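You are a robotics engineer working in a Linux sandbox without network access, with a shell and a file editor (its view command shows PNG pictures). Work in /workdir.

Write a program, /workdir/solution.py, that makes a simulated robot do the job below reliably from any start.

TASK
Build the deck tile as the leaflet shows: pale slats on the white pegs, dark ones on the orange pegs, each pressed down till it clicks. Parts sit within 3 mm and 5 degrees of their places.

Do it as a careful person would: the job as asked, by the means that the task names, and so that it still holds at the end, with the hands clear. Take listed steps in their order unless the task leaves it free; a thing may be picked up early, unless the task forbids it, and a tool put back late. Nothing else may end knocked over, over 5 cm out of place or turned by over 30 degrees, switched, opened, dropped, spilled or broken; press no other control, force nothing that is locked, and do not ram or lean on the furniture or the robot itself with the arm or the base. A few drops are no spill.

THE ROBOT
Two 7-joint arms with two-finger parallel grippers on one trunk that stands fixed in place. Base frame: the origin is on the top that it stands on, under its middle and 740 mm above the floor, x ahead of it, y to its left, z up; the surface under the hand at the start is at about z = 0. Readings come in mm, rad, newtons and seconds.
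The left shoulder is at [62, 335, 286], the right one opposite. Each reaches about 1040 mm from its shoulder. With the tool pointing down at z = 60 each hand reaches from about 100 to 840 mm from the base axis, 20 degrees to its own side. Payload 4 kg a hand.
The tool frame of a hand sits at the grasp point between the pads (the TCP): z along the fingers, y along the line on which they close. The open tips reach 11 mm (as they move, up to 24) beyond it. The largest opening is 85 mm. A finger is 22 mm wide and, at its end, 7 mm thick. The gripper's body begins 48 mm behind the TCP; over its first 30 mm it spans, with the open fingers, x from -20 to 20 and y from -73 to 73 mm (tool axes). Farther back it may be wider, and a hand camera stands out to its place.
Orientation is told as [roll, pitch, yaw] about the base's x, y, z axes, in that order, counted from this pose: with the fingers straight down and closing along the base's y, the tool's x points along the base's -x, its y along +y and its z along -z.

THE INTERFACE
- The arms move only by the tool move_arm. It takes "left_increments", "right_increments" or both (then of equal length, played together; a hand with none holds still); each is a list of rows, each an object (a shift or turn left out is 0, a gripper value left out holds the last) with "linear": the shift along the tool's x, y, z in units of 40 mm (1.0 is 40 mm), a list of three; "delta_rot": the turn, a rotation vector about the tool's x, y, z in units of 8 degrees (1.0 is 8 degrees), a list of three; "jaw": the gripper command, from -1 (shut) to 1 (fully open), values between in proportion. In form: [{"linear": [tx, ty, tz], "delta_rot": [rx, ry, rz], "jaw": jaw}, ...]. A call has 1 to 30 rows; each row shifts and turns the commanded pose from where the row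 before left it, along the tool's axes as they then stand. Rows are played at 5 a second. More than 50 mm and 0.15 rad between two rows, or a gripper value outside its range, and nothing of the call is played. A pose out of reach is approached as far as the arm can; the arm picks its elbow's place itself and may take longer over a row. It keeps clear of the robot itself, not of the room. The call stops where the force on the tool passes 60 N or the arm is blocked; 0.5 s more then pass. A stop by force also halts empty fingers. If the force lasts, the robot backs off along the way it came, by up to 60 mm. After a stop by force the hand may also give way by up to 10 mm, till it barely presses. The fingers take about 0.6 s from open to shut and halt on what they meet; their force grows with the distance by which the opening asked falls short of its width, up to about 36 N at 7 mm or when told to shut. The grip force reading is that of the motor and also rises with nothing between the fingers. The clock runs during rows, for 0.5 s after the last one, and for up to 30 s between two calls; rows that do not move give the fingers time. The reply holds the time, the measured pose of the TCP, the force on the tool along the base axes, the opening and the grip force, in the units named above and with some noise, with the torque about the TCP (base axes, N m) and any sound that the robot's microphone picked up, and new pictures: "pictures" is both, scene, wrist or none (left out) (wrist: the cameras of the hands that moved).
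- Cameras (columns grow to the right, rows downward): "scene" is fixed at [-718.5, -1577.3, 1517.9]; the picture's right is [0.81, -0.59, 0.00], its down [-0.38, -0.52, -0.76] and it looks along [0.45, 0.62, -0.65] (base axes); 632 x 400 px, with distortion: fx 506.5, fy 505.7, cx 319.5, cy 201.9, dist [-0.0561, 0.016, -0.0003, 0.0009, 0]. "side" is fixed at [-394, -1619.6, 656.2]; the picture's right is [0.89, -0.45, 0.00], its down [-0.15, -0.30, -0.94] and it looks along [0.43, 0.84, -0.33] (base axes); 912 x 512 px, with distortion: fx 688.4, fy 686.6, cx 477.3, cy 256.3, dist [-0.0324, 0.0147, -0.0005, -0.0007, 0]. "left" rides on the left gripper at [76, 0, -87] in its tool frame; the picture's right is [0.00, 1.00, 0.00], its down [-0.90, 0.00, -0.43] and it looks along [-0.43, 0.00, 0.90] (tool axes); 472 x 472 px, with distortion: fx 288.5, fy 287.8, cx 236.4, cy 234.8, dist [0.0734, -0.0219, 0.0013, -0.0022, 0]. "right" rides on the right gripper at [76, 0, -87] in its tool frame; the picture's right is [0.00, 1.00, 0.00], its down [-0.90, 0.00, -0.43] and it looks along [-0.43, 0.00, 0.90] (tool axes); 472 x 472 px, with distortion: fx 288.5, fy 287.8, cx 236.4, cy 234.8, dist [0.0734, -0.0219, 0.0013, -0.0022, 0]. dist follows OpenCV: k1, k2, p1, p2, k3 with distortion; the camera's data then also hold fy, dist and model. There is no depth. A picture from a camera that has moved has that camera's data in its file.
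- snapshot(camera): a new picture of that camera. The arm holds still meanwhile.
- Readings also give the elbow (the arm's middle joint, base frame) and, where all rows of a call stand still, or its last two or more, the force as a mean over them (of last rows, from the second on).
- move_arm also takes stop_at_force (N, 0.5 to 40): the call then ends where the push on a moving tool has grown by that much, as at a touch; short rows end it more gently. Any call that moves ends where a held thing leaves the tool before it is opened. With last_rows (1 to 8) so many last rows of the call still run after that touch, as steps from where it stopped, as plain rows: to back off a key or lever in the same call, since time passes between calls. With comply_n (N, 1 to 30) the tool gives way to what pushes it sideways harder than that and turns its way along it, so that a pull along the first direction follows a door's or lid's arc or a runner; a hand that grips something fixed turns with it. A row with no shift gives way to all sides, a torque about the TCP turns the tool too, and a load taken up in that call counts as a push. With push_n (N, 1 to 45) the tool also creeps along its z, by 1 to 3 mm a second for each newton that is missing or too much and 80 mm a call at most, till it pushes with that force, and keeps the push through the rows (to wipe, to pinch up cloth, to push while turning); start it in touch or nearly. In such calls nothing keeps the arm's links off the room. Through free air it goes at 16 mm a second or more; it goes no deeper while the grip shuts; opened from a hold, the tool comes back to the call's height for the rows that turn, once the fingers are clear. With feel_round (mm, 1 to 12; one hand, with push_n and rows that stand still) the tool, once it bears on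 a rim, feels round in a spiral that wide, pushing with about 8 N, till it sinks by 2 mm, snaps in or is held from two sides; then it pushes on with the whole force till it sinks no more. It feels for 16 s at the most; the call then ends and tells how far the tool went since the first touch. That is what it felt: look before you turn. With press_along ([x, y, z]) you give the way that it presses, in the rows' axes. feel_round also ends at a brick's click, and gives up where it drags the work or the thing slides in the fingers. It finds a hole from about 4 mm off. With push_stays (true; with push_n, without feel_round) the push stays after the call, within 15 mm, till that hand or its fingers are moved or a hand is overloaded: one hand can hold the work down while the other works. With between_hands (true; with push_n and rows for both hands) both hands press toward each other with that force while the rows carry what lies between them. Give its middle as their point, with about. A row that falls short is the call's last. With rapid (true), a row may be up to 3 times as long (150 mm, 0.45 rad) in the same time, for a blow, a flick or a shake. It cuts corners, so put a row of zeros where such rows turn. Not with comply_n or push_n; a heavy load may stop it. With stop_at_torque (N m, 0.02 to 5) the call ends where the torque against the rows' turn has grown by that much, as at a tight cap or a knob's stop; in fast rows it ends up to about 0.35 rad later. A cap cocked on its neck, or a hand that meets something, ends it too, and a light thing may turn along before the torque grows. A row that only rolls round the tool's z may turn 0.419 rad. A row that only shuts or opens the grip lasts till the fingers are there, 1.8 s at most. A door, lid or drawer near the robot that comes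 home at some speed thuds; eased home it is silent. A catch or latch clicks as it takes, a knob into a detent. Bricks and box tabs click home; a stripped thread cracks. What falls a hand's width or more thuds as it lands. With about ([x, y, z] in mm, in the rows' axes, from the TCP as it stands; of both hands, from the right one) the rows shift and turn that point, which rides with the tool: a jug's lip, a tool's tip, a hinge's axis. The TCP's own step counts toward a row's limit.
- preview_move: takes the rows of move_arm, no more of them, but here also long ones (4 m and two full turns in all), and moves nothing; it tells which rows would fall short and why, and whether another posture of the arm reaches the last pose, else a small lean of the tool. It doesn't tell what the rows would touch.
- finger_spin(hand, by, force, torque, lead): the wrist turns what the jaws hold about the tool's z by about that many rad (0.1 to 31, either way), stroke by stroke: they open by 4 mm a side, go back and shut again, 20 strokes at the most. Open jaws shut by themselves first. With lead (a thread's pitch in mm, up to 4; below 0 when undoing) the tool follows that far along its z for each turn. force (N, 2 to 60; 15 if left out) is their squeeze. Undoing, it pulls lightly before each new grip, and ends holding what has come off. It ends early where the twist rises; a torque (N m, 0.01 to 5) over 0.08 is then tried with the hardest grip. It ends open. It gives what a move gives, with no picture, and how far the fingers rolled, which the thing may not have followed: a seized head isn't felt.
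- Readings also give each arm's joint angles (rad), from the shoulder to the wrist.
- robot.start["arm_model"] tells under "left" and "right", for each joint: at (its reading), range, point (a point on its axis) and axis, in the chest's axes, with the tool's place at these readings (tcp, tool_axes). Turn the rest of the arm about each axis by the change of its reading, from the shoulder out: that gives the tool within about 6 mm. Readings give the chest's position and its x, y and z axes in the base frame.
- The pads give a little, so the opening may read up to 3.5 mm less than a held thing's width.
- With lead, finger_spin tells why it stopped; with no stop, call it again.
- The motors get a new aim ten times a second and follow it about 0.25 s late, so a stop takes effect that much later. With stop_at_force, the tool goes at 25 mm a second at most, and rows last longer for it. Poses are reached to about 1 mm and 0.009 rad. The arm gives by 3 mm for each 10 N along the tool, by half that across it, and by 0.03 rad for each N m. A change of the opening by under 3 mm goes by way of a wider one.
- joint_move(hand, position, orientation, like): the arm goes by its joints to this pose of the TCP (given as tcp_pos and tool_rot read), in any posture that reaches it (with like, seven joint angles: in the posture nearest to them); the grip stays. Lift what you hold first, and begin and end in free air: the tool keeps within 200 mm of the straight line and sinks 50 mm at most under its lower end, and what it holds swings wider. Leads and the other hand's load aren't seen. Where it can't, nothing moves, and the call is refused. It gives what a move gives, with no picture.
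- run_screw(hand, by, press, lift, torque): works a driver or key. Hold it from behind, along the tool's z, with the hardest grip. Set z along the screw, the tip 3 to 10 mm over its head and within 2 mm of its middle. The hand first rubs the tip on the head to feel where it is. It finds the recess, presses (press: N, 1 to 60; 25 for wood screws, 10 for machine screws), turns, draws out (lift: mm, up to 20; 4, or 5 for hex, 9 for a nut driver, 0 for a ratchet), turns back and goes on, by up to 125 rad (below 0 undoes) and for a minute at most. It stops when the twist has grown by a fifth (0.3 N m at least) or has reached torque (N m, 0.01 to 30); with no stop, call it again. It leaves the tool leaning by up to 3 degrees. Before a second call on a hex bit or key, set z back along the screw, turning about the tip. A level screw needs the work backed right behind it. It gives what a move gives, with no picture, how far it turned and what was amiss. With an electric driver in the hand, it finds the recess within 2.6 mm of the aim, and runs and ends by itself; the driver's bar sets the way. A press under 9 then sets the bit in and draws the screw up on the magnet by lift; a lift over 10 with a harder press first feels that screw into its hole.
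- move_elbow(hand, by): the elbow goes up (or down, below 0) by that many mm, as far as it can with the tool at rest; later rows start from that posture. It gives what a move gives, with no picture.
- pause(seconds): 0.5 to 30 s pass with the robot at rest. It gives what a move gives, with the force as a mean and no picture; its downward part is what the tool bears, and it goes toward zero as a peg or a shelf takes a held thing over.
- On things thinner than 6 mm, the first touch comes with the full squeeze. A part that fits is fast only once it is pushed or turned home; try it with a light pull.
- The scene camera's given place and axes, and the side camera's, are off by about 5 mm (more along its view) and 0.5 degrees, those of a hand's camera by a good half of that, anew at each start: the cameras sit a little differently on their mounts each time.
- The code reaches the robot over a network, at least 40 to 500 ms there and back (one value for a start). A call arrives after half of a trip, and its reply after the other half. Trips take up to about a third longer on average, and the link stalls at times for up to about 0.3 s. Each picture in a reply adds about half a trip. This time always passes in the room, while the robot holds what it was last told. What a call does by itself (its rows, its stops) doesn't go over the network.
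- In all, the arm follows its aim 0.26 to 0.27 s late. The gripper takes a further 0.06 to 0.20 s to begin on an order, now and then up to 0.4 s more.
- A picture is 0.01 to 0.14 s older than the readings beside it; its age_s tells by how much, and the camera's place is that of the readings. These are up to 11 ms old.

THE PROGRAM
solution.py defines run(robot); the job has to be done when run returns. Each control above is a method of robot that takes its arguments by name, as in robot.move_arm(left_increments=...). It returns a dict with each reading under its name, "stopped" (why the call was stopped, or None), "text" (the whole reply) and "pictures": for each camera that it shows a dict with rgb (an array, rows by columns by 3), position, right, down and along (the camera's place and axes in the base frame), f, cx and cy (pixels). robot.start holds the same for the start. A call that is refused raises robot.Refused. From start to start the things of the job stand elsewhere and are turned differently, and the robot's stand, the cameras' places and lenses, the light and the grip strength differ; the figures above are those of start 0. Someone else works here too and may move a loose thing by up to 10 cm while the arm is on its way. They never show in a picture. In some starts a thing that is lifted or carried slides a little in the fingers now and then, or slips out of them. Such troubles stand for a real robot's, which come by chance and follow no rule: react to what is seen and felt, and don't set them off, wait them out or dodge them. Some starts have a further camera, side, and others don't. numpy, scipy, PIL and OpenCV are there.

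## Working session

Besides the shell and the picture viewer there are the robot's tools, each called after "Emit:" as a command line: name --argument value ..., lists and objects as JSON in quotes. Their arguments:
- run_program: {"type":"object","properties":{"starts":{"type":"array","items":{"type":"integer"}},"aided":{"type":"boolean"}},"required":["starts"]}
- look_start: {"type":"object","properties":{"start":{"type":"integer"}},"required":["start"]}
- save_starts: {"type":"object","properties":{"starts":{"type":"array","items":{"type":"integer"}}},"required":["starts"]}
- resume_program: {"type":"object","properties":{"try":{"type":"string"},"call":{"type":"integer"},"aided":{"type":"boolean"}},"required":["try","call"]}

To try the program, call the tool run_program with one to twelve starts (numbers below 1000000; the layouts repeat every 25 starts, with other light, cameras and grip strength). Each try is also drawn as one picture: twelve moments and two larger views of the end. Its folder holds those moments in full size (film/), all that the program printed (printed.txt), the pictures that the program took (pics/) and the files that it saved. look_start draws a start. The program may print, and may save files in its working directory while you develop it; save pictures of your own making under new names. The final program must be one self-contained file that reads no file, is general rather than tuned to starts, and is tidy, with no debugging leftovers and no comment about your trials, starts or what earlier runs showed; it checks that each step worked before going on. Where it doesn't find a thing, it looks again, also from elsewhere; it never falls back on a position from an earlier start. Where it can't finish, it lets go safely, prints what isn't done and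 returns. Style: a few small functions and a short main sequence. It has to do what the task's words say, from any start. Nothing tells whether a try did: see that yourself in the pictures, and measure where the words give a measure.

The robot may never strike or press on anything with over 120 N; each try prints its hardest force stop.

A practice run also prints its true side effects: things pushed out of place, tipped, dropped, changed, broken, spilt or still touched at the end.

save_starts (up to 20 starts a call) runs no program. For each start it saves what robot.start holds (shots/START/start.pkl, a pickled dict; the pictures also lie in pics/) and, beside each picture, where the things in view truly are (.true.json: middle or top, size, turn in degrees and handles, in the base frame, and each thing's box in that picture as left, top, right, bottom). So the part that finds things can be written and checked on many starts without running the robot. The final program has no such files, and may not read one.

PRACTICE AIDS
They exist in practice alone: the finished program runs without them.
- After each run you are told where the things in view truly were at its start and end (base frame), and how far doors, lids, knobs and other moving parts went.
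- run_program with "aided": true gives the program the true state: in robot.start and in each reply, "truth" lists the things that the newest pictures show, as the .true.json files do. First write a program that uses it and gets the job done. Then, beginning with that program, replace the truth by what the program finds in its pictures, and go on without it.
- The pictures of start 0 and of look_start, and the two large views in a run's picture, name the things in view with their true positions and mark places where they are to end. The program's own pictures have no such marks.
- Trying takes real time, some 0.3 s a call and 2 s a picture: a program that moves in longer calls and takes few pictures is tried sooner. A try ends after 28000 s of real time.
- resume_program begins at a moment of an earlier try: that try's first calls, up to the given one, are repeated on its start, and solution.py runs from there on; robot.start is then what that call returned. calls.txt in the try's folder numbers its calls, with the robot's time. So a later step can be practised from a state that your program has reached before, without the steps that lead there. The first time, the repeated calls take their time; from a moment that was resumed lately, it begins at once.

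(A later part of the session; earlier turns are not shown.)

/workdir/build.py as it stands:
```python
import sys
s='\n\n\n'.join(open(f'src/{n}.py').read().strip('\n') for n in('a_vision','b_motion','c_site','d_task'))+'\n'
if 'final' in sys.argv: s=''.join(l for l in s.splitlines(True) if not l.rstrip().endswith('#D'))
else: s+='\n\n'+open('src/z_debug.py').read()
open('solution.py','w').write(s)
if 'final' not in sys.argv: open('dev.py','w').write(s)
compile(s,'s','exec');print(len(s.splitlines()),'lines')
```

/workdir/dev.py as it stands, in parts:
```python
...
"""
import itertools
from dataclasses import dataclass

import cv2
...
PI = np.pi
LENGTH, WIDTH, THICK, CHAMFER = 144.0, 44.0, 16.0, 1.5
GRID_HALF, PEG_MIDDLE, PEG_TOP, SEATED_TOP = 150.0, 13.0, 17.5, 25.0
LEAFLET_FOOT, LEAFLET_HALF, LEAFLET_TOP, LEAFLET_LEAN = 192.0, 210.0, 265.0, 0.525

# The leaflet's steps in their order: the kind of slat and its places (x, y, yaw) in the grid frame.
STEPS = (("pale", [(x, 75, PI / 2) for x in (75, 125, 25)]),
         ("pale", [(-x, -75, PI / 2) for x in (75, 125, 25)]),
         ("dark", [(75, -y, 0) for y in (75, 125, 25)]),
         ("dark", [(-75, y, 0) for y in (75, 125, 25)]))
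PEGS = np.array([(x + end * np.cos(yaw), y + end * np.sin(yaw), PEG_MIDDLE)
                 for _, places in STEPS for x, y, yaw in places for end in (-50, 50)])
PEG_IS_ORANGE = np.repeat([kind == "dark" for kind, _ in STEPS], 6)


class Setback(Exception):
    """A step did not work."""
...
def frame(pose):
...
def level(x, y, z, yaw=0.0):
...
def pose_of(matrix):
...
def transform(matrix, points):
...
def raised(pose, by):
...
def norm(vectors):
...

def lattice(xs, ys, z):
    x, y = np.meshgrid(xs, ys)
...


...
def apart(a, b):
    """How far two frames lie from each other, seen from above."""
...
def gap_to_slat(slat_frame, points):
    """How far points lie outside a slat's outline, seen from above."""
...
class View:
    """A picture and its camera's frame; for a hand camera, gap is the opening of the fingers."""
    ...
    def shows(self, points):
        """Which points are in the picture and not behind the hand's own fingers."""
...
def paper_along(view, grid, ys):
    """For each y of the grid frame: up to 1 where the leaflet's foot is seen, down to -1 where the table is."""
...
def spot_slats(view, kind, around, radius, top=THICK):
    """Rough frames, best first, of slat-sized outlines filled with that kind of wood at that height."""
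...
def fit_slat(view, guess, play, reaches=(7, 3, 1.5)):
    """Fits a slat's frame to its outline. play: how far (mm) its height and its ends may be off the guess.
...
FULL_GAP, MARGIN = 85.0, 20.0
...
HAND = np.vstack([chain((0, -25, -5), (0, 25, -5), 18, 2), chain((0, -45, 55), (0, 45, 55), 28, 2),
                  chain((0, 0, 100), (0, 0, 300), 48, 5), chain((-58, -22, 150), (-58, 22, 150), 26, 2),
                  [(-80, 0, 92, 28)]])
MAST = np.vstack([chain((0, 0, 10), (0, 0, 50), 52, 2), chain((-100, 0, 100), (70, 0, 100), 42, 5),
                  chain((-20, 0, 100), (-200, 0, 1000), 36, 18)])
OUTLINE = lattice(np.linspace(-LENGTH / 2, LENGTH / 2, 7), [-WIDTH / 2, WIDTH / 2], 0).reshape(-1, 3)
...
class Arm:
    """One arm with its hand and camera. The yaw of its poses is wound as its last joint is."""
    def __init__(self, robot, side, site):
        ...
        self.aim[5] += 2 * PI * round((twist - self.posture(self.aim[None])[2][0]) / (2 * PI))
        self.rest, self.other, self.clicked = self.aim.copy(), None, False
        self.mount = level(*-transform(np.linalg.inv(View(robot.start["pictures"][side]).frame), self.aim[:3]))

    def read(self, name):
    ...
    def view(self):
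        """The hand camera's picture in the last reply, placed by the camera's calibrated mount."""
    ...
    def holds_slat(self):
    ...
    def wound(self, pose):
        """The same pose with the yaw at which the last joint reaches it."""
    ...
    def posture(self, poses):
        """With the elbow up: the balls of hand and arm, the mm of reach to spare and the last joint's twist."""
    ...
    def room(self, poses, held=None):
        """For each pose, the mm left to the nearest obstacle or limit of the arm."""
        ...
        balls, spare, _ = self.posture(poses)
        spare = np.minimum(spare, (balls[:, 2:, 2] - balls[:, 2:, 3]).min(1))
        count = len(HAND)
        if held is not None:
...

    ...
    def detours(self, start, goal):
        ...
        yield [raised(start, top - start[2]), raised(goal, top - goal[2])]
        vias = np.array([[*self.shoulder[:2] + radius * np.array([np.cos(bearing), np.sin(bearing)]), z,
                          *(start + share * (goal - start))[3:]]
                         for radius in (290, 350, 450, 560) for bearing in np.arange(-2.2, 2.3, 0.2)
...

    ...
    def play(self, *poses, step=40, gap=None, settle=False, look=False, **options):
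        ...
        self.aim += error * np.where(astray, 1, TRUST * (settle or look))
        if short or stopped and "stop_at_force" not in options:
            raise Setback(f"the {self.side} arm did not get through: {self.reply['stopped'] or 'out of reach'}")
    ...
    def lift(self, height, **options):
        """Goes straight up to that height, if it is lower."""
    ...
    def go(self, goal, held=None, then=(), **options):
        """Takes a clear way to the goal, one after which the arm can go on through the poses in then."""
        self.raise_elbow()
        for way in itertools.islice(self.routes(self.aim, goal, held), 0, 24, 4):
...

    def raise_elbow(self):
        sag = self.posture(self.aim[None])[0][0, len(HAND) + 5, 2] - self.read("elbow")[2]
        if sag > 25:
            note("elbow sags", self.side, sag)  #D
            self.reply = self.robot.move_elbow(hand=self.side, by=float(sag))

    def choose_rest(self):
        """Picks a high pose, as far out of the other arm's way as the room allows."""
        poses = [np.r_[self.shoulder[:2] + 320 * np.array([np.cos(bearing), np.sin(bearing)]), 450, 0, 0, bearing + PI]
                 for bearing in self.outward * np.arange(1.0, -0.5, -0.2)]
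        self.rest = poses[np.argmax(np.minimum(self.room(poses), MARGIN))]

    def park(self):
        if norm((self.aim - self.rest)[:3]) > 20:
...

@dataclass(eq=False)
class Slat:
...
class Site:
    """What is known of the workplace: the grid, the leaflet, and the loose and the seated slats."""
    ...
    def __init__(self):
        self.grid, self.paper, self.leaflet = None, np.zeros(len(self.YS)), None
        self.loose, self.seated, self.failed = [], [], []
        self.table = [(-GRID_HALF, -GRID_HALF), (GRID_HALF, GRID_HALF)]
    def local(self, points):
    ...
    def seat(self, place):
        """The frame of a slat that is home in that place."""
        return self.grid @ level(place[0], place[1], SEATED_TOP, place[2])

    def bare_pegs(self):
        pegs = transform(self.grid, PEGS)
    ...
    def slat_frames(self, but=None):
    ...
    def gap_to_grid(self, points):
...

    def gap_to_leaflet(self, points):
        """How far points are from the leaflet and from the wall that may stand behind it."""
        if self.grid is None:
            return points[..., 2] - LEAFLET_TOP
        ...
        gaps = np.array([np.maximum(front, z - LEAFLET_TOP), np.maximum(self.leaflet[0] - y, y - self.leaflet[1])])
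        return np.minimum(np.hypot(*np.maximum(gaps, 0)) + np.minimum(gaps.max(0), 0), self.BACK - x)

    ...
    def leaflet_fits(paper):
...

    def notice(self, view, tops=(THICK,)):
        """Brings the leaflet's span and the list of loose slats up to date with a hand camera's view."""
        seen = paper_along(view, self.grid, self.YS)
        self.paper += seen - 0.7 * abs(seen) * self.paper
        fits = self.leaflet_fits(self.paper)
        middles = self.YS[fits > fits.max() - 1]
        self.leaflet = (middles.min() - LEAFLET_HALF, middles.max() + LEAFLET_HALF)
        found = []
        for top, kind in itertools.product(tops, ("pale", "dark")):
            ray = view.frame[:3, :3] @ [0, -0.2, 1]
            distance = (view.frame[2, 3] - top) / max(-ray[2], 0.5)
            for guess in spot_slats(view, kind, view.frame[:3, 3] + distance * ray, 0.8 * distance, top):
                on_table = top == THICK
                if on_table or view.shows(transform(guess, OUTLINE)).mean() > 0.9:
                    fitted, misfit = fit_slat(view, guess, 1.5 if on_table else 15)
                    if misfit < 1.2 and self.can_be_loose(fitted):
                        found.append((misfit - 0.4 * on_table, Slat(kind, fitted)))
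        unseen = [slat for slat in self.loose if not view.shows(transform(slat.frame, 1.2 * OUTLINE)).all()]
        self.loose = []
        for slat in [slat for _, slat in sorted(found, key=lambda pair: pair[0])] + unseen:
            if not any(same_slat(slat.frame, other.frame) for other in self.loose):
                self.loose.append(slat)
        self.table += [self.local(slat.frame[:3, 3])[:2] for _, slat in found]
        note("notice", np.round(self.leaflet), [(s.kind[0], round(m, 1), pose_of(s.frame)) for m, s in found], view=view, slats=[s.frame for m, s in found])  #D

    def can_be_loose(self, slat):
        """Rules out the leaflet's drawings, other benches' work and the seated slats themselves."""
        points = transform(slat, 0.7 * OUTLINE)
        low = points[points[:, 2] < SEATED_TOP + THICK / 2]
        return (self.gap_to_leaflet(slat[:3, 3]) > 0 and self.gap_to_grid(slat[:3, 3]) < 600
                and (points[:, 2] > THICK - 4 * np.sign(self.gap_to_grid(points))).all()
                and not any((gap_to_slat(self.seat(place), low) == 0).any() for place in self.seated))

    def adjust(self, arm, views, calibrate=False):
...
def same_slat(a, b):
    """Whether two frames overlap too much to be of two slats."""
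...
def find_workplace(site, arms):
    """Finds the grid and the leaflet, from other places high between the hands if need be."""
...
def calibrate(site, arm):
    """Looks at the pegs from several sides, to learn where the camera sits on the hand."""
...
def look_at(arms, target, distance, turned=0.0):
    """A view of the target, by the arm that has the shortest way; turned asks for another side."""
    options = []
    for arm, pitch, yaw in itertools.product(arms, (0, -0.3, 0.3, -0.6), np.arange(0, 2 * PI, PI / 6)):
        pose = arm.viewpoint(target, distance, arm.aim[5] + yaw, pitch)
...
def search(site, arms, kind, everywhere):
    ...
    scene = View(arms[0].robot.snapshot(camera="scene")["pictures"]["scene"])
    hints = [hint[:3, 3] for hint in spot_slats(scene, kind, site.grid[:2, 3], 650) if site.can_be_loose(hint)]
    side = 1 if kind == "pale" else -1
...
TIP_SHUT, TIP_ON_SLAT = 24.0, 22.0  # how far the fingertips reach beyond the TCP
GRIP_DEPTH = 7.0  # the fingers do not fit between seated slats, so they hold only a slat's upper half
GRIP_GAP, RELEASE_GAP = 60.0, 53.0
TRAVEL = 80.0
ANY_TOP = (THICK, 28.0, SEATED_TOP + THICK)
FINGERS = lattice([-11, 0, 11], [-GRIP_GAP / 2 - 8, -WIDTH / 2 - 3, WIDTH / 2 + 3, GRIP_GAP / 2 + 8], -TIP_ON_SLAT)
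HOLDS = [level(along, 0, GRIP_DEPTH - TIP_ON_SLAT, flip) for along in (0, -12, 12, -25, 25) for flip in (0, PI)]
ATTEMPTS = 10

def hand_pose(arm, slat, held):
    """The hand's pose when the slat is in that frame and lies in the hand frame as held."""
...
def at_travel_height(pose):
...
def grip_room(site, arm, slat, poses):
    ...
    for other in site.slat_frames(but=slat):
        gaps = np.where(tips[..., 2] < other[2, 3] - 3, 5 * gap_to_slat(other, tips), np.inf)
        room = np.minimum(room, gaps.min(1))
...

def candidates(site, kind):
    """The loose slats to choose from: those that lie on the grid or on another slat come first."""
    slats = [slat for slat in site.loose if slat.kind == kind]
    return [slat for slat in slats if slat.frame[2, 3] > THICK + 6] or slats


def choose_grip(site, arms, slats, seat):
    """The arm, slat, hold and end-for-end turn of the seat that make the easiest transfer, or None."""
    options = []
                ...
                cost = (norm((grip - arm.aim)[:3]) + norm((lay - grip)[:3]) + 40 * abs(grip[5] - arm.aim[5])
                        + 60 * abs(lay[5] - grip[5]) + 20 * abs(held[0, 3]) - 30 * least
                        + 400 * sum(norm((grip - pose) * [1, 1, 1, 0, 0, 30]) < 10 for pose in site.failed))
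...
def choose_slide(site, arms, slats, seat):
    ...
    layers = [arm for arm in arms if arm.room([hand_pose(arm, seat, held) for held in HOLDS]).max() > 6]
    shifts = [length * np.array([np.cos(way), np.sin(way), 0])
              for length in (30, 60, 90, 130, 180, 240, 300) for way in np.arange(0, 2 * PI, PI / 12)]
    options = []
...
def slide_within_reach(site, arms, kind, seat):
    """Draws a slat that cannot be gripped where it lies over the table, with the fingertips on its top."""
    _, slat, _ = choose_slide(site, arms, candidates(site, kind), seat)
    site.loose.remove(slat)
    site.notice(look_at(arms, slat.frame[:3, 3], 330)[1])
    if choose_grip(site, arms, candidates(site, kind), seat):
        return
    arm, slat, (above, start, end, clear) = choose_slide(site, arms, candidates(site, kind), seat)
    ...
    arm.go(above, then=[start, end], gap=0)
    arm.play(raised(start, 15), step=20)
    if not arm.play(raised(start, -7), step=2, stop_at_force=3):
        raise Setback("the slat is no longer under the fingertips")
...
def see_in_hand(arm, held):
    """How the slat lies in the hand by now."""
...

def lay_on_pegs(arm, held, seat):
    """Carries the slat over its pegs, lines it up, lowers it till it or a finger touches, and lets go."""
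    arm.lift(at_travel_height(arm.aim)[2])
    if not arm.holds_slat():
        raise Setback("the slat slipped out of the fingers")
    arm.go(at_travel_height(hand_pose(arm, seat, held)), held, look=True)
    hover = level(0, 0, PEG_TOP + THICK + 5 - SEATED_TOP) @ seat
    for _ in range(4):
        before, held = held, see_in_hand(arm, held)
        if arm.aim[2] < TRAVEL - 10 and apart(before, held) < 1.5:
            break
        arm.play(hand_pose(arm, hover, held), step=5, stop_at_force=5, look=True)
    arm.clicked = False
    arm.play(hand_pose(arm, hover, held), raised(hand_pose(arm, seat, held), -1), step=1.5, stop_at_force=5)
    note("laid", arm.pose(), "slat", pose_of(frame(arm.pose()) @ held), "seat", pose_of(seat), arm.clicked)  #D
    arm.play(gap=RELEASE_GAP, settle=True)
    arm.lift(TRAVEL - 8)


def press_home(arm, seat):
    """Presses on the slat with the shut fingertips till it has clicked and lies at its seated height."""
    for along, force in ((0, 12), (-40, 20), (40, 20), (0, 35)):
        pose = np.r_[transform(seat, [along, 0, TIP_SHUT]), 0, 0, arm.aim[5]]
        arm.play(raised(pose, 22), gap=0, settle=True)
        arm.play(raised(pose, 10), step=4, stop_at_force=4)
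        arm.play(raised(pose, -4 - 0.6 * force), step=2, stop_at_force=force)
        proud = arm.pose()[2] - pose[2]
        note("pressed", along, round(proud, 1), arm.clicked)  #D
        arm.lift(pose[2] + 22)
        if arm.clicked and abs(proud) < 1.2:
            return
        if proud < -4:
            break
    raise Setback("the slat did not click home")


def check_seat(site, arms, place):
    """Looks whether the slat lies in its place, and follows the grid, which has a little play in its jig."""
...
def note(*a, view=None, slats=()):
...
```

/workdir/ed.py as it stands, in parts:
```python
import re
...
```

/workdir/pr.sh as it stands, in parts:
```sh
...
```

```bash
cd /workdir && for s in 8 16 3 11; do ./pr.sh 009_start$s | grep -E 'at grip|in hand|==' | sed -E 's/TRUE.*//; s/at grip (left|right) \[[^]]*\]/GRIP/; s/ at \[.*//' | awk '/GRIP/{printf "\n"} {printf "%s  ", $0}' | sed -E 's/#[0-9]+ [0-9]+s in hand//g'; done; ./pr.sh 009_start3 | grep -B3 -A3 SETBACK
```

```text
== runs/009_start8  
#31 74s GRIP [-0.5 -0.6 -15.3|-0.1 0.2 0.0] 0.18    
#42 92s GRIP [-0.9 -0.1 -16.2|-0.2 -0.6 -0.1] 0.37     [-0.8 -0.0 -17.4|-0.5 -1.4 0.1] 0.11   [-0.7 -0.0 -17.3|-0.6 -1.3 -0.0] 0.08  
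#62 124s GRIP [-0.4 -0.1 -15.2|-0.1 -0.1 0.1] 0.12     [-0.6 -0.0 -15.8|0.1 -0.5 0.1] 0.03   [-0.5 0.1 -15.6|0.1 -0.4 0.1] 0.08  
#81 155s GRIP [0.5 0.2 -14.8|0.2 -0.1 0.0] 0.19     [0.1 0.1 -15.5|-0.2 -1.0 -0.1] 0.13   [0.3 -0.0 -14.8|-0.4 -0.3 0.1] 0.06  
#103 193s GRIP [1.7 -1.6 -15.5|-0.3 0.0 -179.7] 0.06     [1.4 0.6 -15.4|0.1 0.2 -179.9] 0.06   [1.5 0.6 -15.3|0.2 0.1 -179.9] 0.09  
#123 228s GRIP [1.7 -1.3 -13.9|0.1 -0.3 -179.8] 0.09     [1.6 0.6 -19.4|0.1 0.6 179.9] 0.12   [1.7 0.5 -18.5|0.1 -0.1 -179.9] 0.22  
#155 277s GRIP [1.3 1.1 -15.0|0.3 -0.0 0.1] 0.10     [1.1 0.6 -15.1|-0.1 -0.2 0.1] 0.12   [1.1 0.6 -15.0|-0.2 -0.0 0.1] 0.06  
#174 310s GRIP [0.8 -0.8 -13.2|0.1 -0.2 179.7] 0.10     [0.8 0.5 -13.2|0.1 -0.2 -179.8] 0.16   [0.8 0.5 -13.1|0.1 -0.2 -179.8] 0.15  
#194 342s GRIP [1.2 0.6 -12.4|-0.2 -0.4 180.0] 0.13     [1.1 0.7 -12.7|-0.2 -0.1 -179.9] 0.26   [1.0 0.4 -12.6|-0.2 -0.2 -180.0] 0.22  
#215 379s GRIP [4.1 0.1 -15.2|-0.7 -0.2 179.5] 0.09    
#225 396s GRIP [-0.8 1.3 -14.8|-0.2 0.1 179.5] 0.08     [-0.1 -0.1 -15.8|-0.3 0.2 -179.8] 0.22   [-0.0 -0.0 -15.4|-0.4 -0.3 -179.9] 0.07  
#256 448s GRIP [1.5 0.6 -15.1|0.0 -0.1 -180.0] 0.18     [1.5 0.5 -15.2|0.1 -0.2 179.9] 0.12   [1.4 0.5 -15.0|0.0 -0.3 180.0] 0.02  
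#290 504s GRIP [0.4 0.5 -15.5|-0.3 0.1 -0.1] 0.08     [0.2 0.0 -16.4|-0.4 -0.4 -0.1] 0.16   [0.3 -0.1 -16.0|-0.7 -0.1 -0.2] 0.11  == runs/009_start16  
#32 76s GRIP [0.3 0.7 -15.0|-0.2 0.4 0.2] 0.20     [0.0 0.3 -15.1|-0.1 0.4 0.1] 0.13   [-0.1 0.3 -14.8|-0.3 0.4 0.2] 0.06  
#51 109s GRIP [0.8 -0.6 -14.5|-0.2 -0.2 -179.9] 0.13     [0.5 0.2 -14.9|-0.3 0.4 179.9] 0.04   [0.5 0.0 -14.6|-0.4 0.3 179.9] 0.14  
#71 144s GRIP [0.1 -1.0 -14.3|0.2 0.4 -0.1] 0.18     [0.1 0.4 -14.5|-0.0 0.3 0.0] 0.06   [0.1 0.3 -14.2|0.2 0.4 0.1] 0.06  
#90 176s GRIP [0.3 0.0 -15.2|-0.0 -0.3 179.7] 0.14     [0.2 0.2 -15.1|-0.1 -0.1 179.9] 0.15   [0.2 0.2 -14.8|0.1 -0.1 179.8] 0.18  
#112 214s GRIP [-0.1 -0.2 -14.4|-0.2 0.3 0.1] 0.14     [-0.3 0.3 -15.2|-0.2 -0.5 0.1] 0.10   [-0.2 0.3 -14.5|-0.2 -0.1 0.1] 0.05  
#133 256s GRIP [0.1 1.1 -16.0|-0.0 0.1 180.0] 0.27     [-0.3 0.1 -16.7|0.0 0.7 179.9] 0.06   [-0.3 0.0 -16.3|0.1 0.4 179.9] 0.06  
#153 290s GRIP [-0.2 0.0 -15.3|0.0 -0.1 179.9] 0.09     [-0.3 0.1 -15.3|0.2 -0.1 179.9] 0.14   [-0.3 0.1 -15.1|0.3 -0.2 179.8] 0.10  
#172 321s GRIP [-1.3 0.6 -15.7|0.0 0.2 -0.0] 0.07    
#183 339s GRIP [0.6 0.8 -16.6|-0.4 -0.2 179.9] 0.20    
#194 361s GRIP [-2.0 -0.7 -16.2|0.3 -0.2 -179.8] 0.12     [-2.2 0.1 -16.8|0.2 0.1 179.8] 0.15   [-2.2 0.1 -16.5|0.2 -0.4 179.8] 0.13  
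#225 411s GRIP [0.4 0.2 -16.3|-0.2 1.1 179.8] 0.40     [-0.3 0.2 -17.3|-0.2 2.1 179.9] 0.21   [0.1 0.1 -17.1|-0.2 1.5 179.8] 0.46  
#257 463s GRIP [1.3 0.2 -16.1|0.1 0.1 -179.9] 0.18     [0.6 0.2 -16.8|-0.2 0.8 -179.8] 0.22   [0.3 0.1 -16.3|-0.2 0.2 -179.9] 0.20  
#289 515s GRIP [-0.7 0.1 -15.9|-0.2 0.8 180.0] 0.28     [-1.5 0.2 -16.7|-0.7 1.9 -179.9] 0.31   [-1.1 0.1 -16.6|-0.5 1.5 -179.9] 0.24  
#321 568s GRIP [2.1 0.7 -19.9|0.4 3.0 179.4] 1.55    
#332 598s GRIP [3.3 0.5 -19.4|0.5 -1.5 -0.1] 1.38    == runs/009_start3  
#28 62s GRIP [-0.3 0.6 -14.7|-0.1 -0.0 -0.3] 0.17     [-0.8 0.7 -15.0|-0.0 -0.4 -0.1] 0.03   [-0.7 0.6 -14.7|-0.1 -0.1 -0.1] 0.02  
#48 95s GRIP [-0.4 -0.2 -14.8|-0.0 -0.0 -0.1] 0.17     [-0.9 0.6 -15.4|-0.0 -0.5 -0.1] 0.02   [-0.9 0.7 -15.0|-0.0 -0.2 -0.1] 0.06  
#70 129s GRIP [0.1 0.7 -14.9|0.0 0.0 0.2] 0.02     [-0.2 0.8 -15.7|-0.0 -0.6 0.1] 0.11   [-0.1 0.7 -15.3|-0.0 -0.2 0.1] 0.09  
#89 159s GRIP [25.6 0.2 -14.8|-0.1 -0.1 0.0] 0.22     [25.6 0.6 -14.9|0.1 -0.2 -0.1] 0.13   [25.0 0.5 -14.7|0.2 -0.2 -0.1] 0.10  
#130 243s GRIP [-0.2 1.6 -13.9|0.0 0.1 180.0] 0.19     [-0.6 0.7 -14.6|0.0 0.9 179.9] 0.09   [-0.5 0.6 -14.1|0.1 0.4 180.0] 0.16  
#161 304s GRIP [0.2 -0.2 -15.3|0.2 -0.0 0.2] inf    
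#168 313s GRIP [-0.8 0.2 -14.2|0.2 0.1 0.0] 0.13     [-0.9 0.6 -14.6|-0.1 -0.4 0.1] 0.08   [-0.8 0.6 -14.1|-0.1 -0.1 0.0] 0.06  
#189 350s GRIP [-0.4 0.6 -14.3|0.4 0.6 -0.2] 0.30     [-0.6 -0.2 -14.4|0.2 0.4 -0.1] 0.16   [-0.8 -0.1 -14.4|0.2 0.4 -0.1] 0.06  
#209 380s GRIP [0.5 0.8 -14.1|-0.0 -0.3 179.9] 0.18     [0.4 -0.2 -14.4|-0.1 -0.1 180.0] 0.05   [0.4 -0.3 -14.1|-0.2 -0.2 180.0] 0.06  
#228 410s GRIP [0.3 0.2 -14.4|0.2 -0.1 179.9] 0.05     [0.1 -0.2 -14.8|0.1 0.0 179.9] 0.05   [0.0 -0.1 -14.3|0.1 -0.3 180.0] 0.10  
#248 442s GRIP [26.1 -0.1 -15.4|0.1 -0.6 -179.9] 0.48     [24.7 -0.2 -15.2|0.2 -0.2 180.0] 0.15   [24.6 -0.2 -14.9|-0.2 -0.5 179.9] 0.19  
#270 480s GRIP [0.2 0.6 -15.5|-0.2 0.3 0.2] 0.27     [-0.2 -0.1 -15.8|-0.3 -0.2 0.3] 0.29   [-0.3 -0.1 -15.4|-0.3 0.2 0.2] 0.14  
#301 531s GRIP [0.7 0.3 -15.5|-0.0 -0.3 -180.0] 0.14     [0.3 -0.3 -16.0|-0.0 0.3 -179.9] 0.05   [0.3 -0.2 -15.5|-0.0 -0.1 -179.9] 0.13  == runs/009_start11  
#30 68s GRIP [0.9 0.1 -15.0|-0.1 0.1 -0.1] 0.11     [0.4 0.6 -15.2|-0.1 -0.2 -0.1] 0.06   [0.5 0.6 -15.1|-0.1 -0.1 -0.0] 0.07  
#49 97s GRIP [-0.0 -0.1 -14.4|-0.1 -0.1 -0.1] 0.10     [-0.5 0.6 -14.7|-0.1 -0.5 -0.0] 0.09   [-0.5 0.7 -14.8|0.0 -0.5 0.0] 0.14  
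#70 134s GRIP [1.2 -0.0 -14.8|-0.2 0.2 0.1] 0.19     [0.6 0.1 -15.4|-0.1 -0.4 0.1] 0.05   [0.8 0.1 -14.9|-0.2 0.2 0.1] 0.03  
#90 164s GRIP [0.3 -0.1 -14.7|0.2 -0.0 179.7] 0.14     [0.0 -0.0 -14.8|0.3 -0.0 179.7] 0.04   [0.0 -0.1 -14.8|0.3 -0.0 179.7] 0.06  
#124 222s GRIP [0.6 0.3 -14.8|-0.1 0.1 -0.0] 0.13     [-0.1 0.6 -15.3|-0.1 -0.6 -0.0] 0.10   [0.2 0.6 -14.7|-0.1 -0.2 0.1] 0.19  
#162 292s GRIP [-0.4 0.1 -15.1|0.0 0.1 -179.9] 0.11     [-0.7 0.5 -15.1|-0.0 0.3 -179.9] 0.09   [-0.7 0.4 -15.0|0.1 0.2 -179.9] 0.09  
#181 320s GRIP [0.6 0.2 -15.8|-0.0 0.1 0.1] 0.07     [0.6 0.5 -15.6|0.2 0.1 0.1] 0.17   [0.6 0.5 -15.6|0.1 0.2 0.1] 0.11  
#200 347s GRIP [0.8 -0.7 -16.3|-0.2 -0.2 179.9] 0.07     [0.6 0.5 -16.6|-0.2 0.3 -179.8] 0.30   [0.6 0.4 -16.1|-0.2 -0.3 179.9] 0.06  
#221 380s GRIP [-2.4 0.6 -13.0|0.0 -0.1 -0.1] 0.11     [-2.4 -0.2 -14.0|-0.1 -0.7 0.0] 0.07   [-2.4 -0.1 -13.1|-0.1 0.1 0.0] 0.15  
#244 413s GRIP [-0.1 -0.8 -14.6|-0.0 -0.3 -179.9] 0.11     [-0.6 -0.0 -14.6|-0.3 -0.2 -179.9] 0.22   [-0.6 -0.1 -14.3|-0.3 -0.3 180.0] 0.05  
#266 452s GRIP [-0.0 1.6 -15.2|0.0 -0.3 -179.9] 0.09     [-0.3 0.5 -15.7|0.1 0.4 -180.0] 0.24   [-0.4 0.5 -15.5|-0.1 0.2 -180.0] 0.18  
#290 486s GRIP [-0.9 0.3 -16.1|-0.1 -0.1 -179.9] 0.06     [-1.8 -0.1 -16.0|-0.5 -0.1 -180.0] 0.09   [-1.6 -0.1 -15.9|-0.6 -0.4 -179.8] 0.12  #157 297s notice [-205.  220.] ((p -0.10 [473.4 146.6 16.1|0.0 0.3 165.7])) 
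#159 300s notice [-205.  220.] ((p -0.20 [474.4 146.0 16.9|-0.0 0.0 165.6])) 
#161 304s at grip left [474.5 145.7 31.3|-0.2 0.0 165.5] [0.2 -0.2 -15.3|0.2 -0.0 0.2] inf  TRUE [552.0, 99.0, 8.0] -15.0 0
#161 304s SETBACK the slat is not between the fingers [474.5 145.7 31.3|-0.2 0.0 165.5] 60.60 None 
#164 307s notice [-205.  220.] ((p -0.20 [552.1 99.4 16.4|-0.1 -0.0 165.7])) 
Slat 6: the slat is not between the fingers.
#166 310s notice [-205.  225.] ((p -0.20 [551.8 98.5 16.8|0.0 0.1 165.5])) 
```

```bash
cd /workdir && cat > e1.py <<'EOF'
from ed import *
import re
A,B,C,D=('src/%s.py'%n for n in('a_vision','b_motion','c_site','d_task'))
def setm(path,name,new):
    s=open(path).read()
    m=re.search(r'^    def %s\b[^\n]*\n(?:(?:        [^\n]*)?\n)*'%name,s,re.M);assert m,name
    tail=s[m.end():]
    open(path,'w').write(s[:m.start()]+new.strip('\n')+('\n\n' if tail.startswith(' ') else '\n\n\n' if tail else '\n')+tail)
open('ed.py','a').write('''
def setm(path,name,new):
    s=open(path).read()
    m=re.search(r'^    def %s\\b[^\\n]*\\n(?:(?:        [^\\n]*)?\\n)*'%name,s,re.M);assert m,name
    tail=s[m.end():]
    open(path,'w').write(s[:m.start()]+new.strip('\\n')+('\\n\\n' if tail.startswith(' ') else '\\n\\n\\n' if tail else '\\n')+tail)
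''')
rep(A,'''# The leaflet's steps in their order: the kind of slat and its places (x, y, yaw) in the grid frame.
STEPS = (("pale", [(x, 75, PI / 2) for x in (75, 125, 25)]),
         ("pale", [(-x, -75, PI / 2) for x in (75, 125, 25)]),
         ("dark", [(75, -y, 0) for y in (75, 125, 25)]),
         ("dark", [(-75, y, 0) for y in (75, 125, 25)]))
PEGS = np.array([(x + end * np.cos(yaw), y + end * np.sin(yaw), PEG_MIDDLE)
                 for _, places in STEPS for x, y, yaw in places for end in (-50, 50)])
PEG_IS_ORANGE = np.repeat([kind == "dark" for kind, _ in STEPS], 6)
''','''# The slats' places in the grid frame, three to each of the leaflet's steps, in its order.
Place = namedtuple("Place", "kind x y yaw")
LANES = (75, 125, 25)
PLACES = ([Place("pale", lane, 75, PI / 2) for lane in LANES] + [Place("pale", -lane, -75, PI / 2) for lane in LANES]
          + [Place("dark", 75, -lane, 0) for lane in LANES] + [Place("dark", -75, lane, 0) for lane in LANES])
PEGS = np.array([(x + end * np.cos(yaw), y + end * np.sin(yaw), PEG_MIDDLE)
                 for _, x, y, yaw in PLACES for end in (-50, 50)])
PEG_IS_ORANGE = np.repeat([place.kind == "dark" for place in PLACES], 2)
''')
rep(A,"import itertools\n","import itertools\nfrom collections import namedtuple\n")
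setdef(A,"tilt",'''
def on_table(slat_frame):
    return slat_frame[2, 3] < THICK + 3 and norm(slat_frame[:2, 2]) < 0.04
''')
rep(B,'''        spare = np.minimum(spare, (balls[:, 2:, 2] - balls[:, 2:, 3]).min(1))
''','''        spare = np.min([spare, (balls[:, 2:, 2] - balls[:, 2:, 3]).min(1),
                        self.site.gap_to_wall(balls[:, ELBOW, :3]) - ELBOW_SWING], 0)
''')
rep(B,"MAST = np.vstack","ELBOW, ELBOW_SWING = len(HAND) + 5, 130.0  # which ball is the elbow, and the room that it needs\nMAST = np.vstack")
setm(B,"raise_elbow",'''
    def raise_elbow(self):
        """Brings the elbow back up where turns of the wrist have swung it aside."""
        stray = self.posture(self.aim[None])[0][0, ELBOW, :3] - self.read("elbow")
        if norm(stray) > 85:
            note("elbow strays", self.side, stray.round())  #D
            self.reply = self.robot.move_elbow(hand=self.side, by=float(abs(stray[2]) + 5))
''')
setm(B,"choose_rest",'''
    def choose_rest(self):
        """Picks a high pose, as far out of the other arm's way as the room allows."""
        poses = [np.r_[self.shoulder[:2] + radius * heading(bearing), z, 0, 0, bearing + PI]
                 for bearing in self.outward * np.arange(1.0, -0.7, -0.1) for radius, z in ((320, 450), (450, 490))]
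        self.rest = poses[np.argmax(np.minimum(self.room(poses), MARGIN))]
''')
rep(B,"radius * np.array([np.cos(bearing), np.sin(bearing)]), z,\n                          *(start","radius * heading(bearing), z, *(start")
rep(A,"def lattice(","def heading(angle):\n    return np.array([np.cos(angle), np.sin(angle)])\n\n\ndef lattice(")
rep(B,"self.rest, self.other, self.clicked = self.aim.copy(), None, False","self.rest, self.picked_at, self.other, self.clicked = self.aim.copy(), None, None, False")
rep(B,'''        if short or stopped and''','''        if "held thing left" in str(self.reply["stopped"]):
            raise Setback("the slat slipped out of the fingers")
        if short or stopped and''')

rep(C,"self.loose, self.seated, self.failed = [], [], []","self.loose, self.seated = [], []\n        self.failed, self.doubts = [], []  # hand poses that came to nothing, and points that need a new look")
rep(C,"level(place[0], place[1], SEATED_TOP, place[2])","level(place.x, place.y, SEATED_TOP, place.yaw)")
rep(C,'''    def bare_pegs(self):''','''    def place_under(self, slat):
        """The place onto whose pegs a loose slat has sunk, if any."""
        return next((place for place in PLACES if place.kind == slat.kind and same_slat(self.seat(place), slat.frame)
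                     and norm((self.seat(place) - slat.frame)[:3, 3]) < 3.5), None)

    def bare_pegs(self):''')
rep(C,'''    def gap_to_leaflet(self, points):
        """How far points are from the leaflet and from the wall that may stand behind it."""
''','''    def gap_to_wall(self, points):
        """How far points are from the wall that may stand behind the leaflet."""
        return self.BACK - (0 * points if self.grid is None else self.local(points))[..., 0]

    def gap_to_leaflet(self, points):
        """How far points are from the leaflet and the wall."""
''')
rep(C,"np.minimum(gaps.max(0), 0), self.BACK - x)","np.minimum(gaps.max(0), 0), self.gap_to_wall(points))")
setm(C,"notice",'''
    def notice(self, view, tops=(THICK,)):
        """Brings the leaflet's span and the list of loose slats up to date with a hand camera's view."""
        seen = paper_along(view, self.grid, self.YS)
        self.paper += seen - 0.7 * abs(seen) * self.paper
        fits = self.leaflet_fits(self.paper)
        middles = self.YS[fits > fits.max() - 1]
        self.leaflet = (middles.min() - LEAFLET_HALF, middles.max() + LEAFLET_HALF)
        found = [slat for _, slat in sorted(self.sightings(view, tops), key=lambda pair: pair[0])]
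        unseen = [slat for slat in self.loose if not view.shows(transform(slat.frame, 1.2 * OUTLINE)).all()]
        distinct = []
        for slat in found + unseen:
            if not any(same_slat(slat.frame, other.frame) for other in distinct):
                distinct.append(slat)
        self.loose = [slat for slat in distinct if not self.cuts_seated(slat.frame)]
        self.table += [self.local(slat.frame[:3, 3])[:2] for slat in found]
        note("notice", np.round(self.leaflet), [(s.kind[0], pose_of(s.frame)) for s in found if s in self.loose], view=view, slats=[s.frame for s in found if s in self.loose])  #D

    def sightings(self, view, tops):
        """Slats that fit the view, each with a rank: lying flat on the table or in a place is the likelier."""
        ray = view.frame[:3, :3] @ [0, -0.2, 1]
        for top, kind in itertools.product(tops, ("pale", "dark")):
            distance = (view.frame[2, 3] - top) / max(-ray[2], 0.5)
            for guess in spot_slats(view, kind, view.frame[:3, 3] + distance * ray, 0.8 * distance, top):
                trials = [(guess, 1.5)]
                if top > THICK:
                    trials = [(seat, 1.5) for seat in map(self.seat, PLACES) if same_slat(seat, guess)]
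                    trials += [(guess, 15)] if view.shows(transform(guess, OUTLINE)).mean() > 0.9 else []
                for start, play in trials:
                    fitted, misfit = fit_slat(view, start, play)
                    if misfit < 1.2 and self.can_lie(fitted):
                        yield misfit + 0.03 * play, Slat(kind, fitted)
''')
setm(C,"can_be_loose",'''
    def can_lie(self, slat):
        """Rules out the leaflet's drawings, other benches' work and what would be sunk in the table or the grid."""
        points = transform(slat, 0.9 * OUTLINE)
        return (self.gap_to_leaflet(slat[:3, 3]) > 0 and self.gap_to_grid(slat[:3, 3]) < 600
                and (points[:, 2] > THICK - 4 * np.sign(self.gap_to_grid(points))).all())

    def cuts_seated(self, slat):
        points = transform(slat, 0.7 * OUTLINE)
        low = points[points[:, 2] < SEATED_TOP + THICK / 2]
        return any((gap_to_slat(self.seat(place), low) == 0).any() for place in self.seated)
''')
rep(C,"site.can_be_loose(hint)","site.can_lie(hint)")
rep(C,"(0, -0.3, 0.3, -0.6)","(0, -0.3, 0.3, -0.6, 0.6, 0.9)")

rep(D,"GRIP_DEPTH = 7.0  # the fingers do not fit between seated slats, so they hold only a slat's upper half\n","")
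rep(D,"TRAVEL = 80.0","TRAVEL = 76.0")
rep(D,"HOLDS = [level(along, 0, GRIP_DEPTH - TIP_ON_SLAT, flip) for along in (0, -12, 12, -25, 25) for flip in (0, PI)]",
"""# The ways in which a slat may lie in the hand frame, the best first.
HOLDS = [level(along, 0, depth - TIP_ON_SLAT, flip)
         for depth in (12.5, 8, 5) for along in (0, -12, 12, -25, 25) for flip in (0, PI)]""")
rep(D,"ATTEMPTS = 10","ATTEMPTS = 12")
rep(D,"other[2, 3] - 3, 5 *","other[2, 3] - 1, 5 *")
setdef(D,"candidates",'''
def candidates(site, kind):
    """The loose slats to choose from: those that lie astray on the grid or on another slat come first."""
    slats = [slat for slat in site.loose if slat.kind == kind and not site.place_under(slat)]
    return [slat for slat in slats if not on_table(slat.frame)] or slats
''')
rep(D,"20 * abs(held[0, 3]) - 30 * least","20 * abs(held[0, 3]) - 120 * held[2, 3] - 30 * least")
rep(D,"""    shifts = [length * np.array([np.cos(way), np.sin(way), 0])
""","""    shifts = [np.r_[length * heading(way), 0]
""")
rep(D,"""    site.loose.remove(slat)
    site.notice(look_at(arms, slat.frame[:3, 3] + (end - start)[:3], 330)[1])
""","""    site.doubts[-1] += (end - start)[:3]
""")
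rep(D,"""    arm.play(raised(start, 15), step=20)
""","""    site.loose.remove(slat)
    site.doubts.append(slat.frame[:3, 3])
    arm.play(raised(start, 15), step=20, settle=True)
""")
setdef(D,"pick_up",'''
def hover_over(site, arm, slat, held, onward):
    """Brings the open hand over the slat and measures it anew from there."""
    grip = hand_pose(arm, slat.frame, held)
    site.failed.append(grip)
    arm.other.park()
    arm.go(raised(grip, 70), then=[grip, *onward], gap=GRIP_GAP, look=True)
    site.loose.remove(slat)
    site.notice(arm.view(), (THICK,) if on_table(slat.frame) else ANY_TOP)
    for other in candidates(site, slat.kind):
        if same_slat(other.frame, slat.frame) and apart(other.frame, slat.frame) < 15:
            site.loose.remove(other)
            lying = other.frame @ level(0, 0, 0, PI * (other.frame[:3, 0] @ slat.frame[:3, 0] < 0))
            return level(*lying[:2, 3], THICK, pose_of(lying)[5]) if on_table(lying) else lying
    raise Setback("the slat is no longer where it was")


def pick_up(arm, lying, held):
    """Grips the slat that lies under the hand and lifts it. Gives how it lies in the hand."""
    grip = hand_pose(arm, lying, held)
    arm.play(raised(grip, 40), raised(grip, 19), step=20, settle=True)
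    if arm.play(grip, step=4, stop_at_force=5, look=True):
        arm.play(raised(arm.aim, 2), look=True)
    seen, misfit = fit_slat(arm.view(), lying, 1)
    found = np.linalg.inv(frame(arm.pose())) @ seen
    note("at grip", arm.side, arm.pose(), pose_of(found), round(misfit, 2), view=arm.view(), slats=[seen])  #D
    if misfit > 2.5 or apart(found, held) > 6 or found[2, 3] < 3 - TIP_ON_SLAT:
        raise Setback("the slat is not between the fingers")
    arm.picked_at = arm.aim.copy()
    arm.play(gap=0, settle=True)
    if not arm.holds_slat():
        raise Setback("the fingers did not get hold of the slat")
    if not on_table(lying) and arm.play(raised(arm.aim, 12), step=3, stop_at_force=10):
        arm.play(gap=RELEASE_GAP, settle=True)
        raise Setback("the slat does not come up")
    arm.lift(at_travel_height(arm.aim)[2])
    return level(found[0, 3] - held[0, 3], 0, found[2, 3] - held[2, 3]) @ held
''')
setdef(D,"lay_on_pegs",'''
def lay_on_pegs(arm, held, seat):
    """Carries the slat over its pegs, lines it up, and lowers it till it touches or a finger meets its neighbour."""
    arm.go(at_travel_height(hand_pose(arm, seat, held)), held, look=True)
    held = see_in_hand(arm, held)
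    hover = level(0, 0, THICK + 1) @ seat
    for _ in range(3):
        arm.play(hand_pose(arm, hover, held), step=5, stop_at_force=5, look=True)
        before, held = held, see_in_hand(arm, held)
        if apart(before, held) < 1.5:
            break
    arm.clicked = False
    arm.play(hand_pose(arm, hover, held), raised(hand_pose(arm, seat, held), -1), step=1.5, stop_at_force=5)
    note("laid", arm.pose(), "slat", pose_of(frame(arm.pose()) @ held), "seat", pose_of(seat), arm.clicked)  #D
    if arm.pose()[2] > max(SEATED_TOP + TIP_ON_SLAT, PEG_TOP + THICK - held[2, 3]) + 3.5:
        raise Setback("something lies in the slat's way")
    arm.play(gap=RELEASE_GAP, settle=True)
    arm.lift(TRAVEL)
''')
setdef(D,"press_home",'''
def press_home(arm, seat):
    """Presses on the slat with the shut fingertips till it has clicked and lies at its seated height."""
    for along, force in PRESSES:
        pose = np.r_[transform(seat, [along, 0, TIP_SHUT]), 0, 0, arm.aim[5]]
        arm.play(raised(pose, 22), gap=0, settle=True)
        if not arm.play(raised(pose, 10), step=4, stop_at_force=4):
            arm.play(raised(pose, -4 - 0.6 * force), step=2, stop_at_force=force)
        proud = arm.pose()[2] - pose[2]
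        note("pressed", along, round(proud, 1), arm.clicked)  #D
        arm.lift(pose[2] + 22)
        if abs(proud) < 1.2 and (arm.clicked or (along, force) == PRESSES[-1]):
            return
        if not -4 < proud < 10:
            break
    raise Setback("the slat did not click home")
''')
rep(D,"ATTEMPTS = 12","PRESSES = ((0, 12), (-40, 18), (40, 18), (0, 30))  # where along the slat, and how hard\nATTEMPTS = 12")
setdef(D,"let_go",'''
def let_go(arm):
    """Frees the hand and lifts it; a slat that it still holds goes back to where it was picked up."""
    if arm.holds_slat():
        try:
            arm.lift(TRAVEL)
            arm.go(at_travel_height(arm.picked_at), HOLDS[0])
        except Setback as setback:
            print(f"The slat cannot be taken back: {setback}.")
    if arm.holds_slat():
        arm.play(raised(arm.aim, TIP_ON_SLAT - arm.aim[2]), step=3, stop_at_force=4)
    if 5 < arm.read("finger_gap") < RELEASE_GAP - 3:
        arm.play(gap=RELEASE_GAP, settle=True)
    arm.lift(TRAVEL)


def take_stock(site, arms):
    """Frees the hands and looks, from several sides if need be, wherever a slat may have got to."""
    for arm in arms:
        let_go(arm)
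    while site.doubts:
        point, known = site.doubts.pop(), site.slat_frames()
        for turned in (0, PI / 2, PI):
            site.notice(look_at(arms, point, 300, turned)[1], ANY_TOP)
            if any(all(apart(slat.frame, other) > 8 for other in known) for slat in site.loose):
                break
''')
setdef(D,"transfer",'''
def transfer(site, arm, slat, held, seat, onward):
    """Takes the slat to its seat and presses it home. A setback leaves a note of where to look for it."""
    try:
        lying = hover_over(site, arm, slat, held, onward)
        lay_on_pegs(arm, pick_up(arm, lying, held), seat)
        press_home(arm, seat)
    except Setback:
        note("SETBACK", arm.pose(), arm.read("finger_gap"), arm.reply.get("heard"))  #D
        site.doubts += [np.r_[pose[:2], THICK] for pose in [arm.aim] + [arm.picked_at] * arm.holds_slat()]
        raise


def press_where_it_fell(site, arms, slat, seat):
    """Presses home a slat that has dropped onto its own pegs."""
    options = [(arm, arm.wound(np.r_[seat[:2, 3], TRAVEL, 0, 0, yaw])) for arm in arms for yaw in np.arange(8) * PI / 4]
    arm, pose = max(options, key=lambda option: option[0].room([option[1], raised(option[1], -30)]).min())
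    site.loose.remove(slat)
    site.doubts.append(seat[:3, 3])
    arm.other.park()
    arm.go(pose, gap=0)
    arm.clicked = False
    press_home(arm, seat)
    site.doubts.pop()
''')
setdef(D,"fill",'''
def try_to_fill(site, arms, place, everywhere):
    """One try at a place. Tells whether its slat is home, or has only been slid closer."""
    seat = site.seat(place)
    take_stock(site, arms)
    if not any(slat.kind == place.kind and site.place_under(slat) in (None, place) for slat in site.loose):
        search(site, arms, place, everywhere)
    if fallen := [slat for slat in site.loose if site.place_under(slat) == place]:
        press_where_it_fell(site, arms, fallen[0], seat)
    elif choice := choose_grip(site, arms, candidates(site, place.kind), seat):
        transfer(site, *choice)
    else:
        slide_within_reach(site, arms, place.kind, seat)
        return False
    return True


def fill(site, arms, place):
    """Gets a slat home in that place."""
    site.failed.clear()
    for attempt in range(ATTEMPTS):
        try:
            if try_to_fill(site, arms, place, everywhere=attempt > 0):
                site.seated.append(place)
                return
        except (Setback, arms[0].robot.Refused) as setback:
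            print(f"Slat {len(site.seated) + 1}: {setback}.")
    raise Setback(f"slat {len(site.seated) + 1} could not be fitted")
''')
setdef(D,"run",'''
def withdraw(arm):
    """Leaves the hand empty and clear of the work."""
    for _ in range(3):
        try:
            let_go(arm)
            return arm.park()
        except (Setback, arm.robot.Refused) as setback:
            print(f"Withdrawing the {arm.side} hand: {setback}.")


def run(robot):
    site = Site()
    arms = left, right = Arm(robot, "left", site), Arm(robot, "right", site)
    left.other, right.other = right, left
    try:
        find_workplace(site, arms)
        for arm in arms:
            arm.choose_rest()
            arm.park()
        for arm in (right, left):
            calibrate(site, arm)
        for place in PLACES:
            fill(site, arms, place)
            if not check_seat(site, arms, place):
                print(f"Slat {len(site.seated)} clicked, but the picture leaves its place in doubt.")
        print("Done: all 12 slats are clicked home.")
    except (Setback, robot.Refused) as setback:
        print(f"Not done: {setback}; {len(PLACES) - len(site.seated)} of the 12 slats are not fitted.")
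    for arm in arms:
        withdraw(arm)
''')
setdef(C,"search",'''
def search(site, arms, place, everywhere):
    """Looks over the table, first where the scene camera hints at one, till a slat for the place is in sight."""
    scene = View(arms[0].robot.snapshot(camera="scene")["pictures"]["scene"])
    hints = [hint[:3, 3] for hint in spot_slats(scene, place.kind, site.grid[:2, 3], 650) if site.can_lie(hint)]
    side = 1 if place.kind == "pale" else -1
    sweep = [(x, y * side, THICK) for y in (0, 300, 520, -300, -520) for x in (0, -260, 260)]
    for target in sorted(hints, key=site.gap_to_grid)[:3] + list(transform(site.grid, sweep)):
        if site.gap_to_leaflet(target) > 0:
            try:
                site.notice(look_at(arms, target, 380, everywhere)[1], ANY_TOP if everywhere else (THICK,))
            except Setback as setback:
                print(f"Searching: {setback}.")
        if site.has_slat_for(place):
            return
    raise Setback(f"no loose {place.kind} slat is to be seen")
''')
rep(D,"if not any(slat.kind == place.kind and site.place_under(slat) in (None, place) for slat in site.loose):","if not site.has_slat_for(place):")
rep(C,'''    def bare_pegs(self):''','''    def has_slat_for(self, place):
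        return any(slat.kind == place.kind and self.place_under(slat) in (None, place) for slat in self.loose)

    def bare_pegs(self):''')
rep(D,"ANY_TOP = (THICK, 28.0, SEATED_TOP + THICK)\n","")
rep(C,"@dataclass","ANY_TOP = (THICK, 28.0, SEATED_TOP + THICK)  # the heights at which a fallen slat is looked for\n\n\n@dataclass")
EOF
python3 e1.py && python3 build.py && python3 -m pyflakes solution.py 2>&1 | head; python3 - <<'EOF'
from show import *
import dev,time
L,N=load('009_start16')
site=Site();site.grid=level(300.5,-135.5,0,0)
for n in N:
    if n['n'] in(179,181,221,253,285):
        site.seated=PLACES[:7 if n['n']<200 else 8];site.loose=[]
        t=time.time();site.notice(mk(n),ANY_TOP);print([site.place_under(s) for s in site.loose],time.time()-t)
EOF
```

```text
1098 lines
python3.13: No module named pyflakes
#0 0s notice [-710.  710.] ((d [191.7 -336.2 15.8|0.0 -1.0 3.7]) (d [375.9 -260.7 26.4|0.0 0.5 -0.3])) 
[None, Place(kind='dark', x=75, y=-125, yaw=0)] 3.639540910720825
#0 0s notice [-710.  710.] ((d [376.0 -260.7 26.9|0.0 0.2 -0.5])) 
[Place(kind='dark', x=75, y=-125, yaw=0)] 0.9236376285552979
#0 0s notice [-365.  370.] ((d [375.7 -263.8 45.4|1.9 -3.6 0.0])) 
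[None] 3.440952777862549
#0 0s notice [-355.  370.] ((d [374.5 -261.4 42.2|-2.8 -2.9 -0.2])) 
[None] 3.5655765533447266
#0 0s notice [-355.  365.] ((d [375.5 -262.5 45.3|1.5 -4.0 -0.3])) 
[None] 3.468287467956543
```

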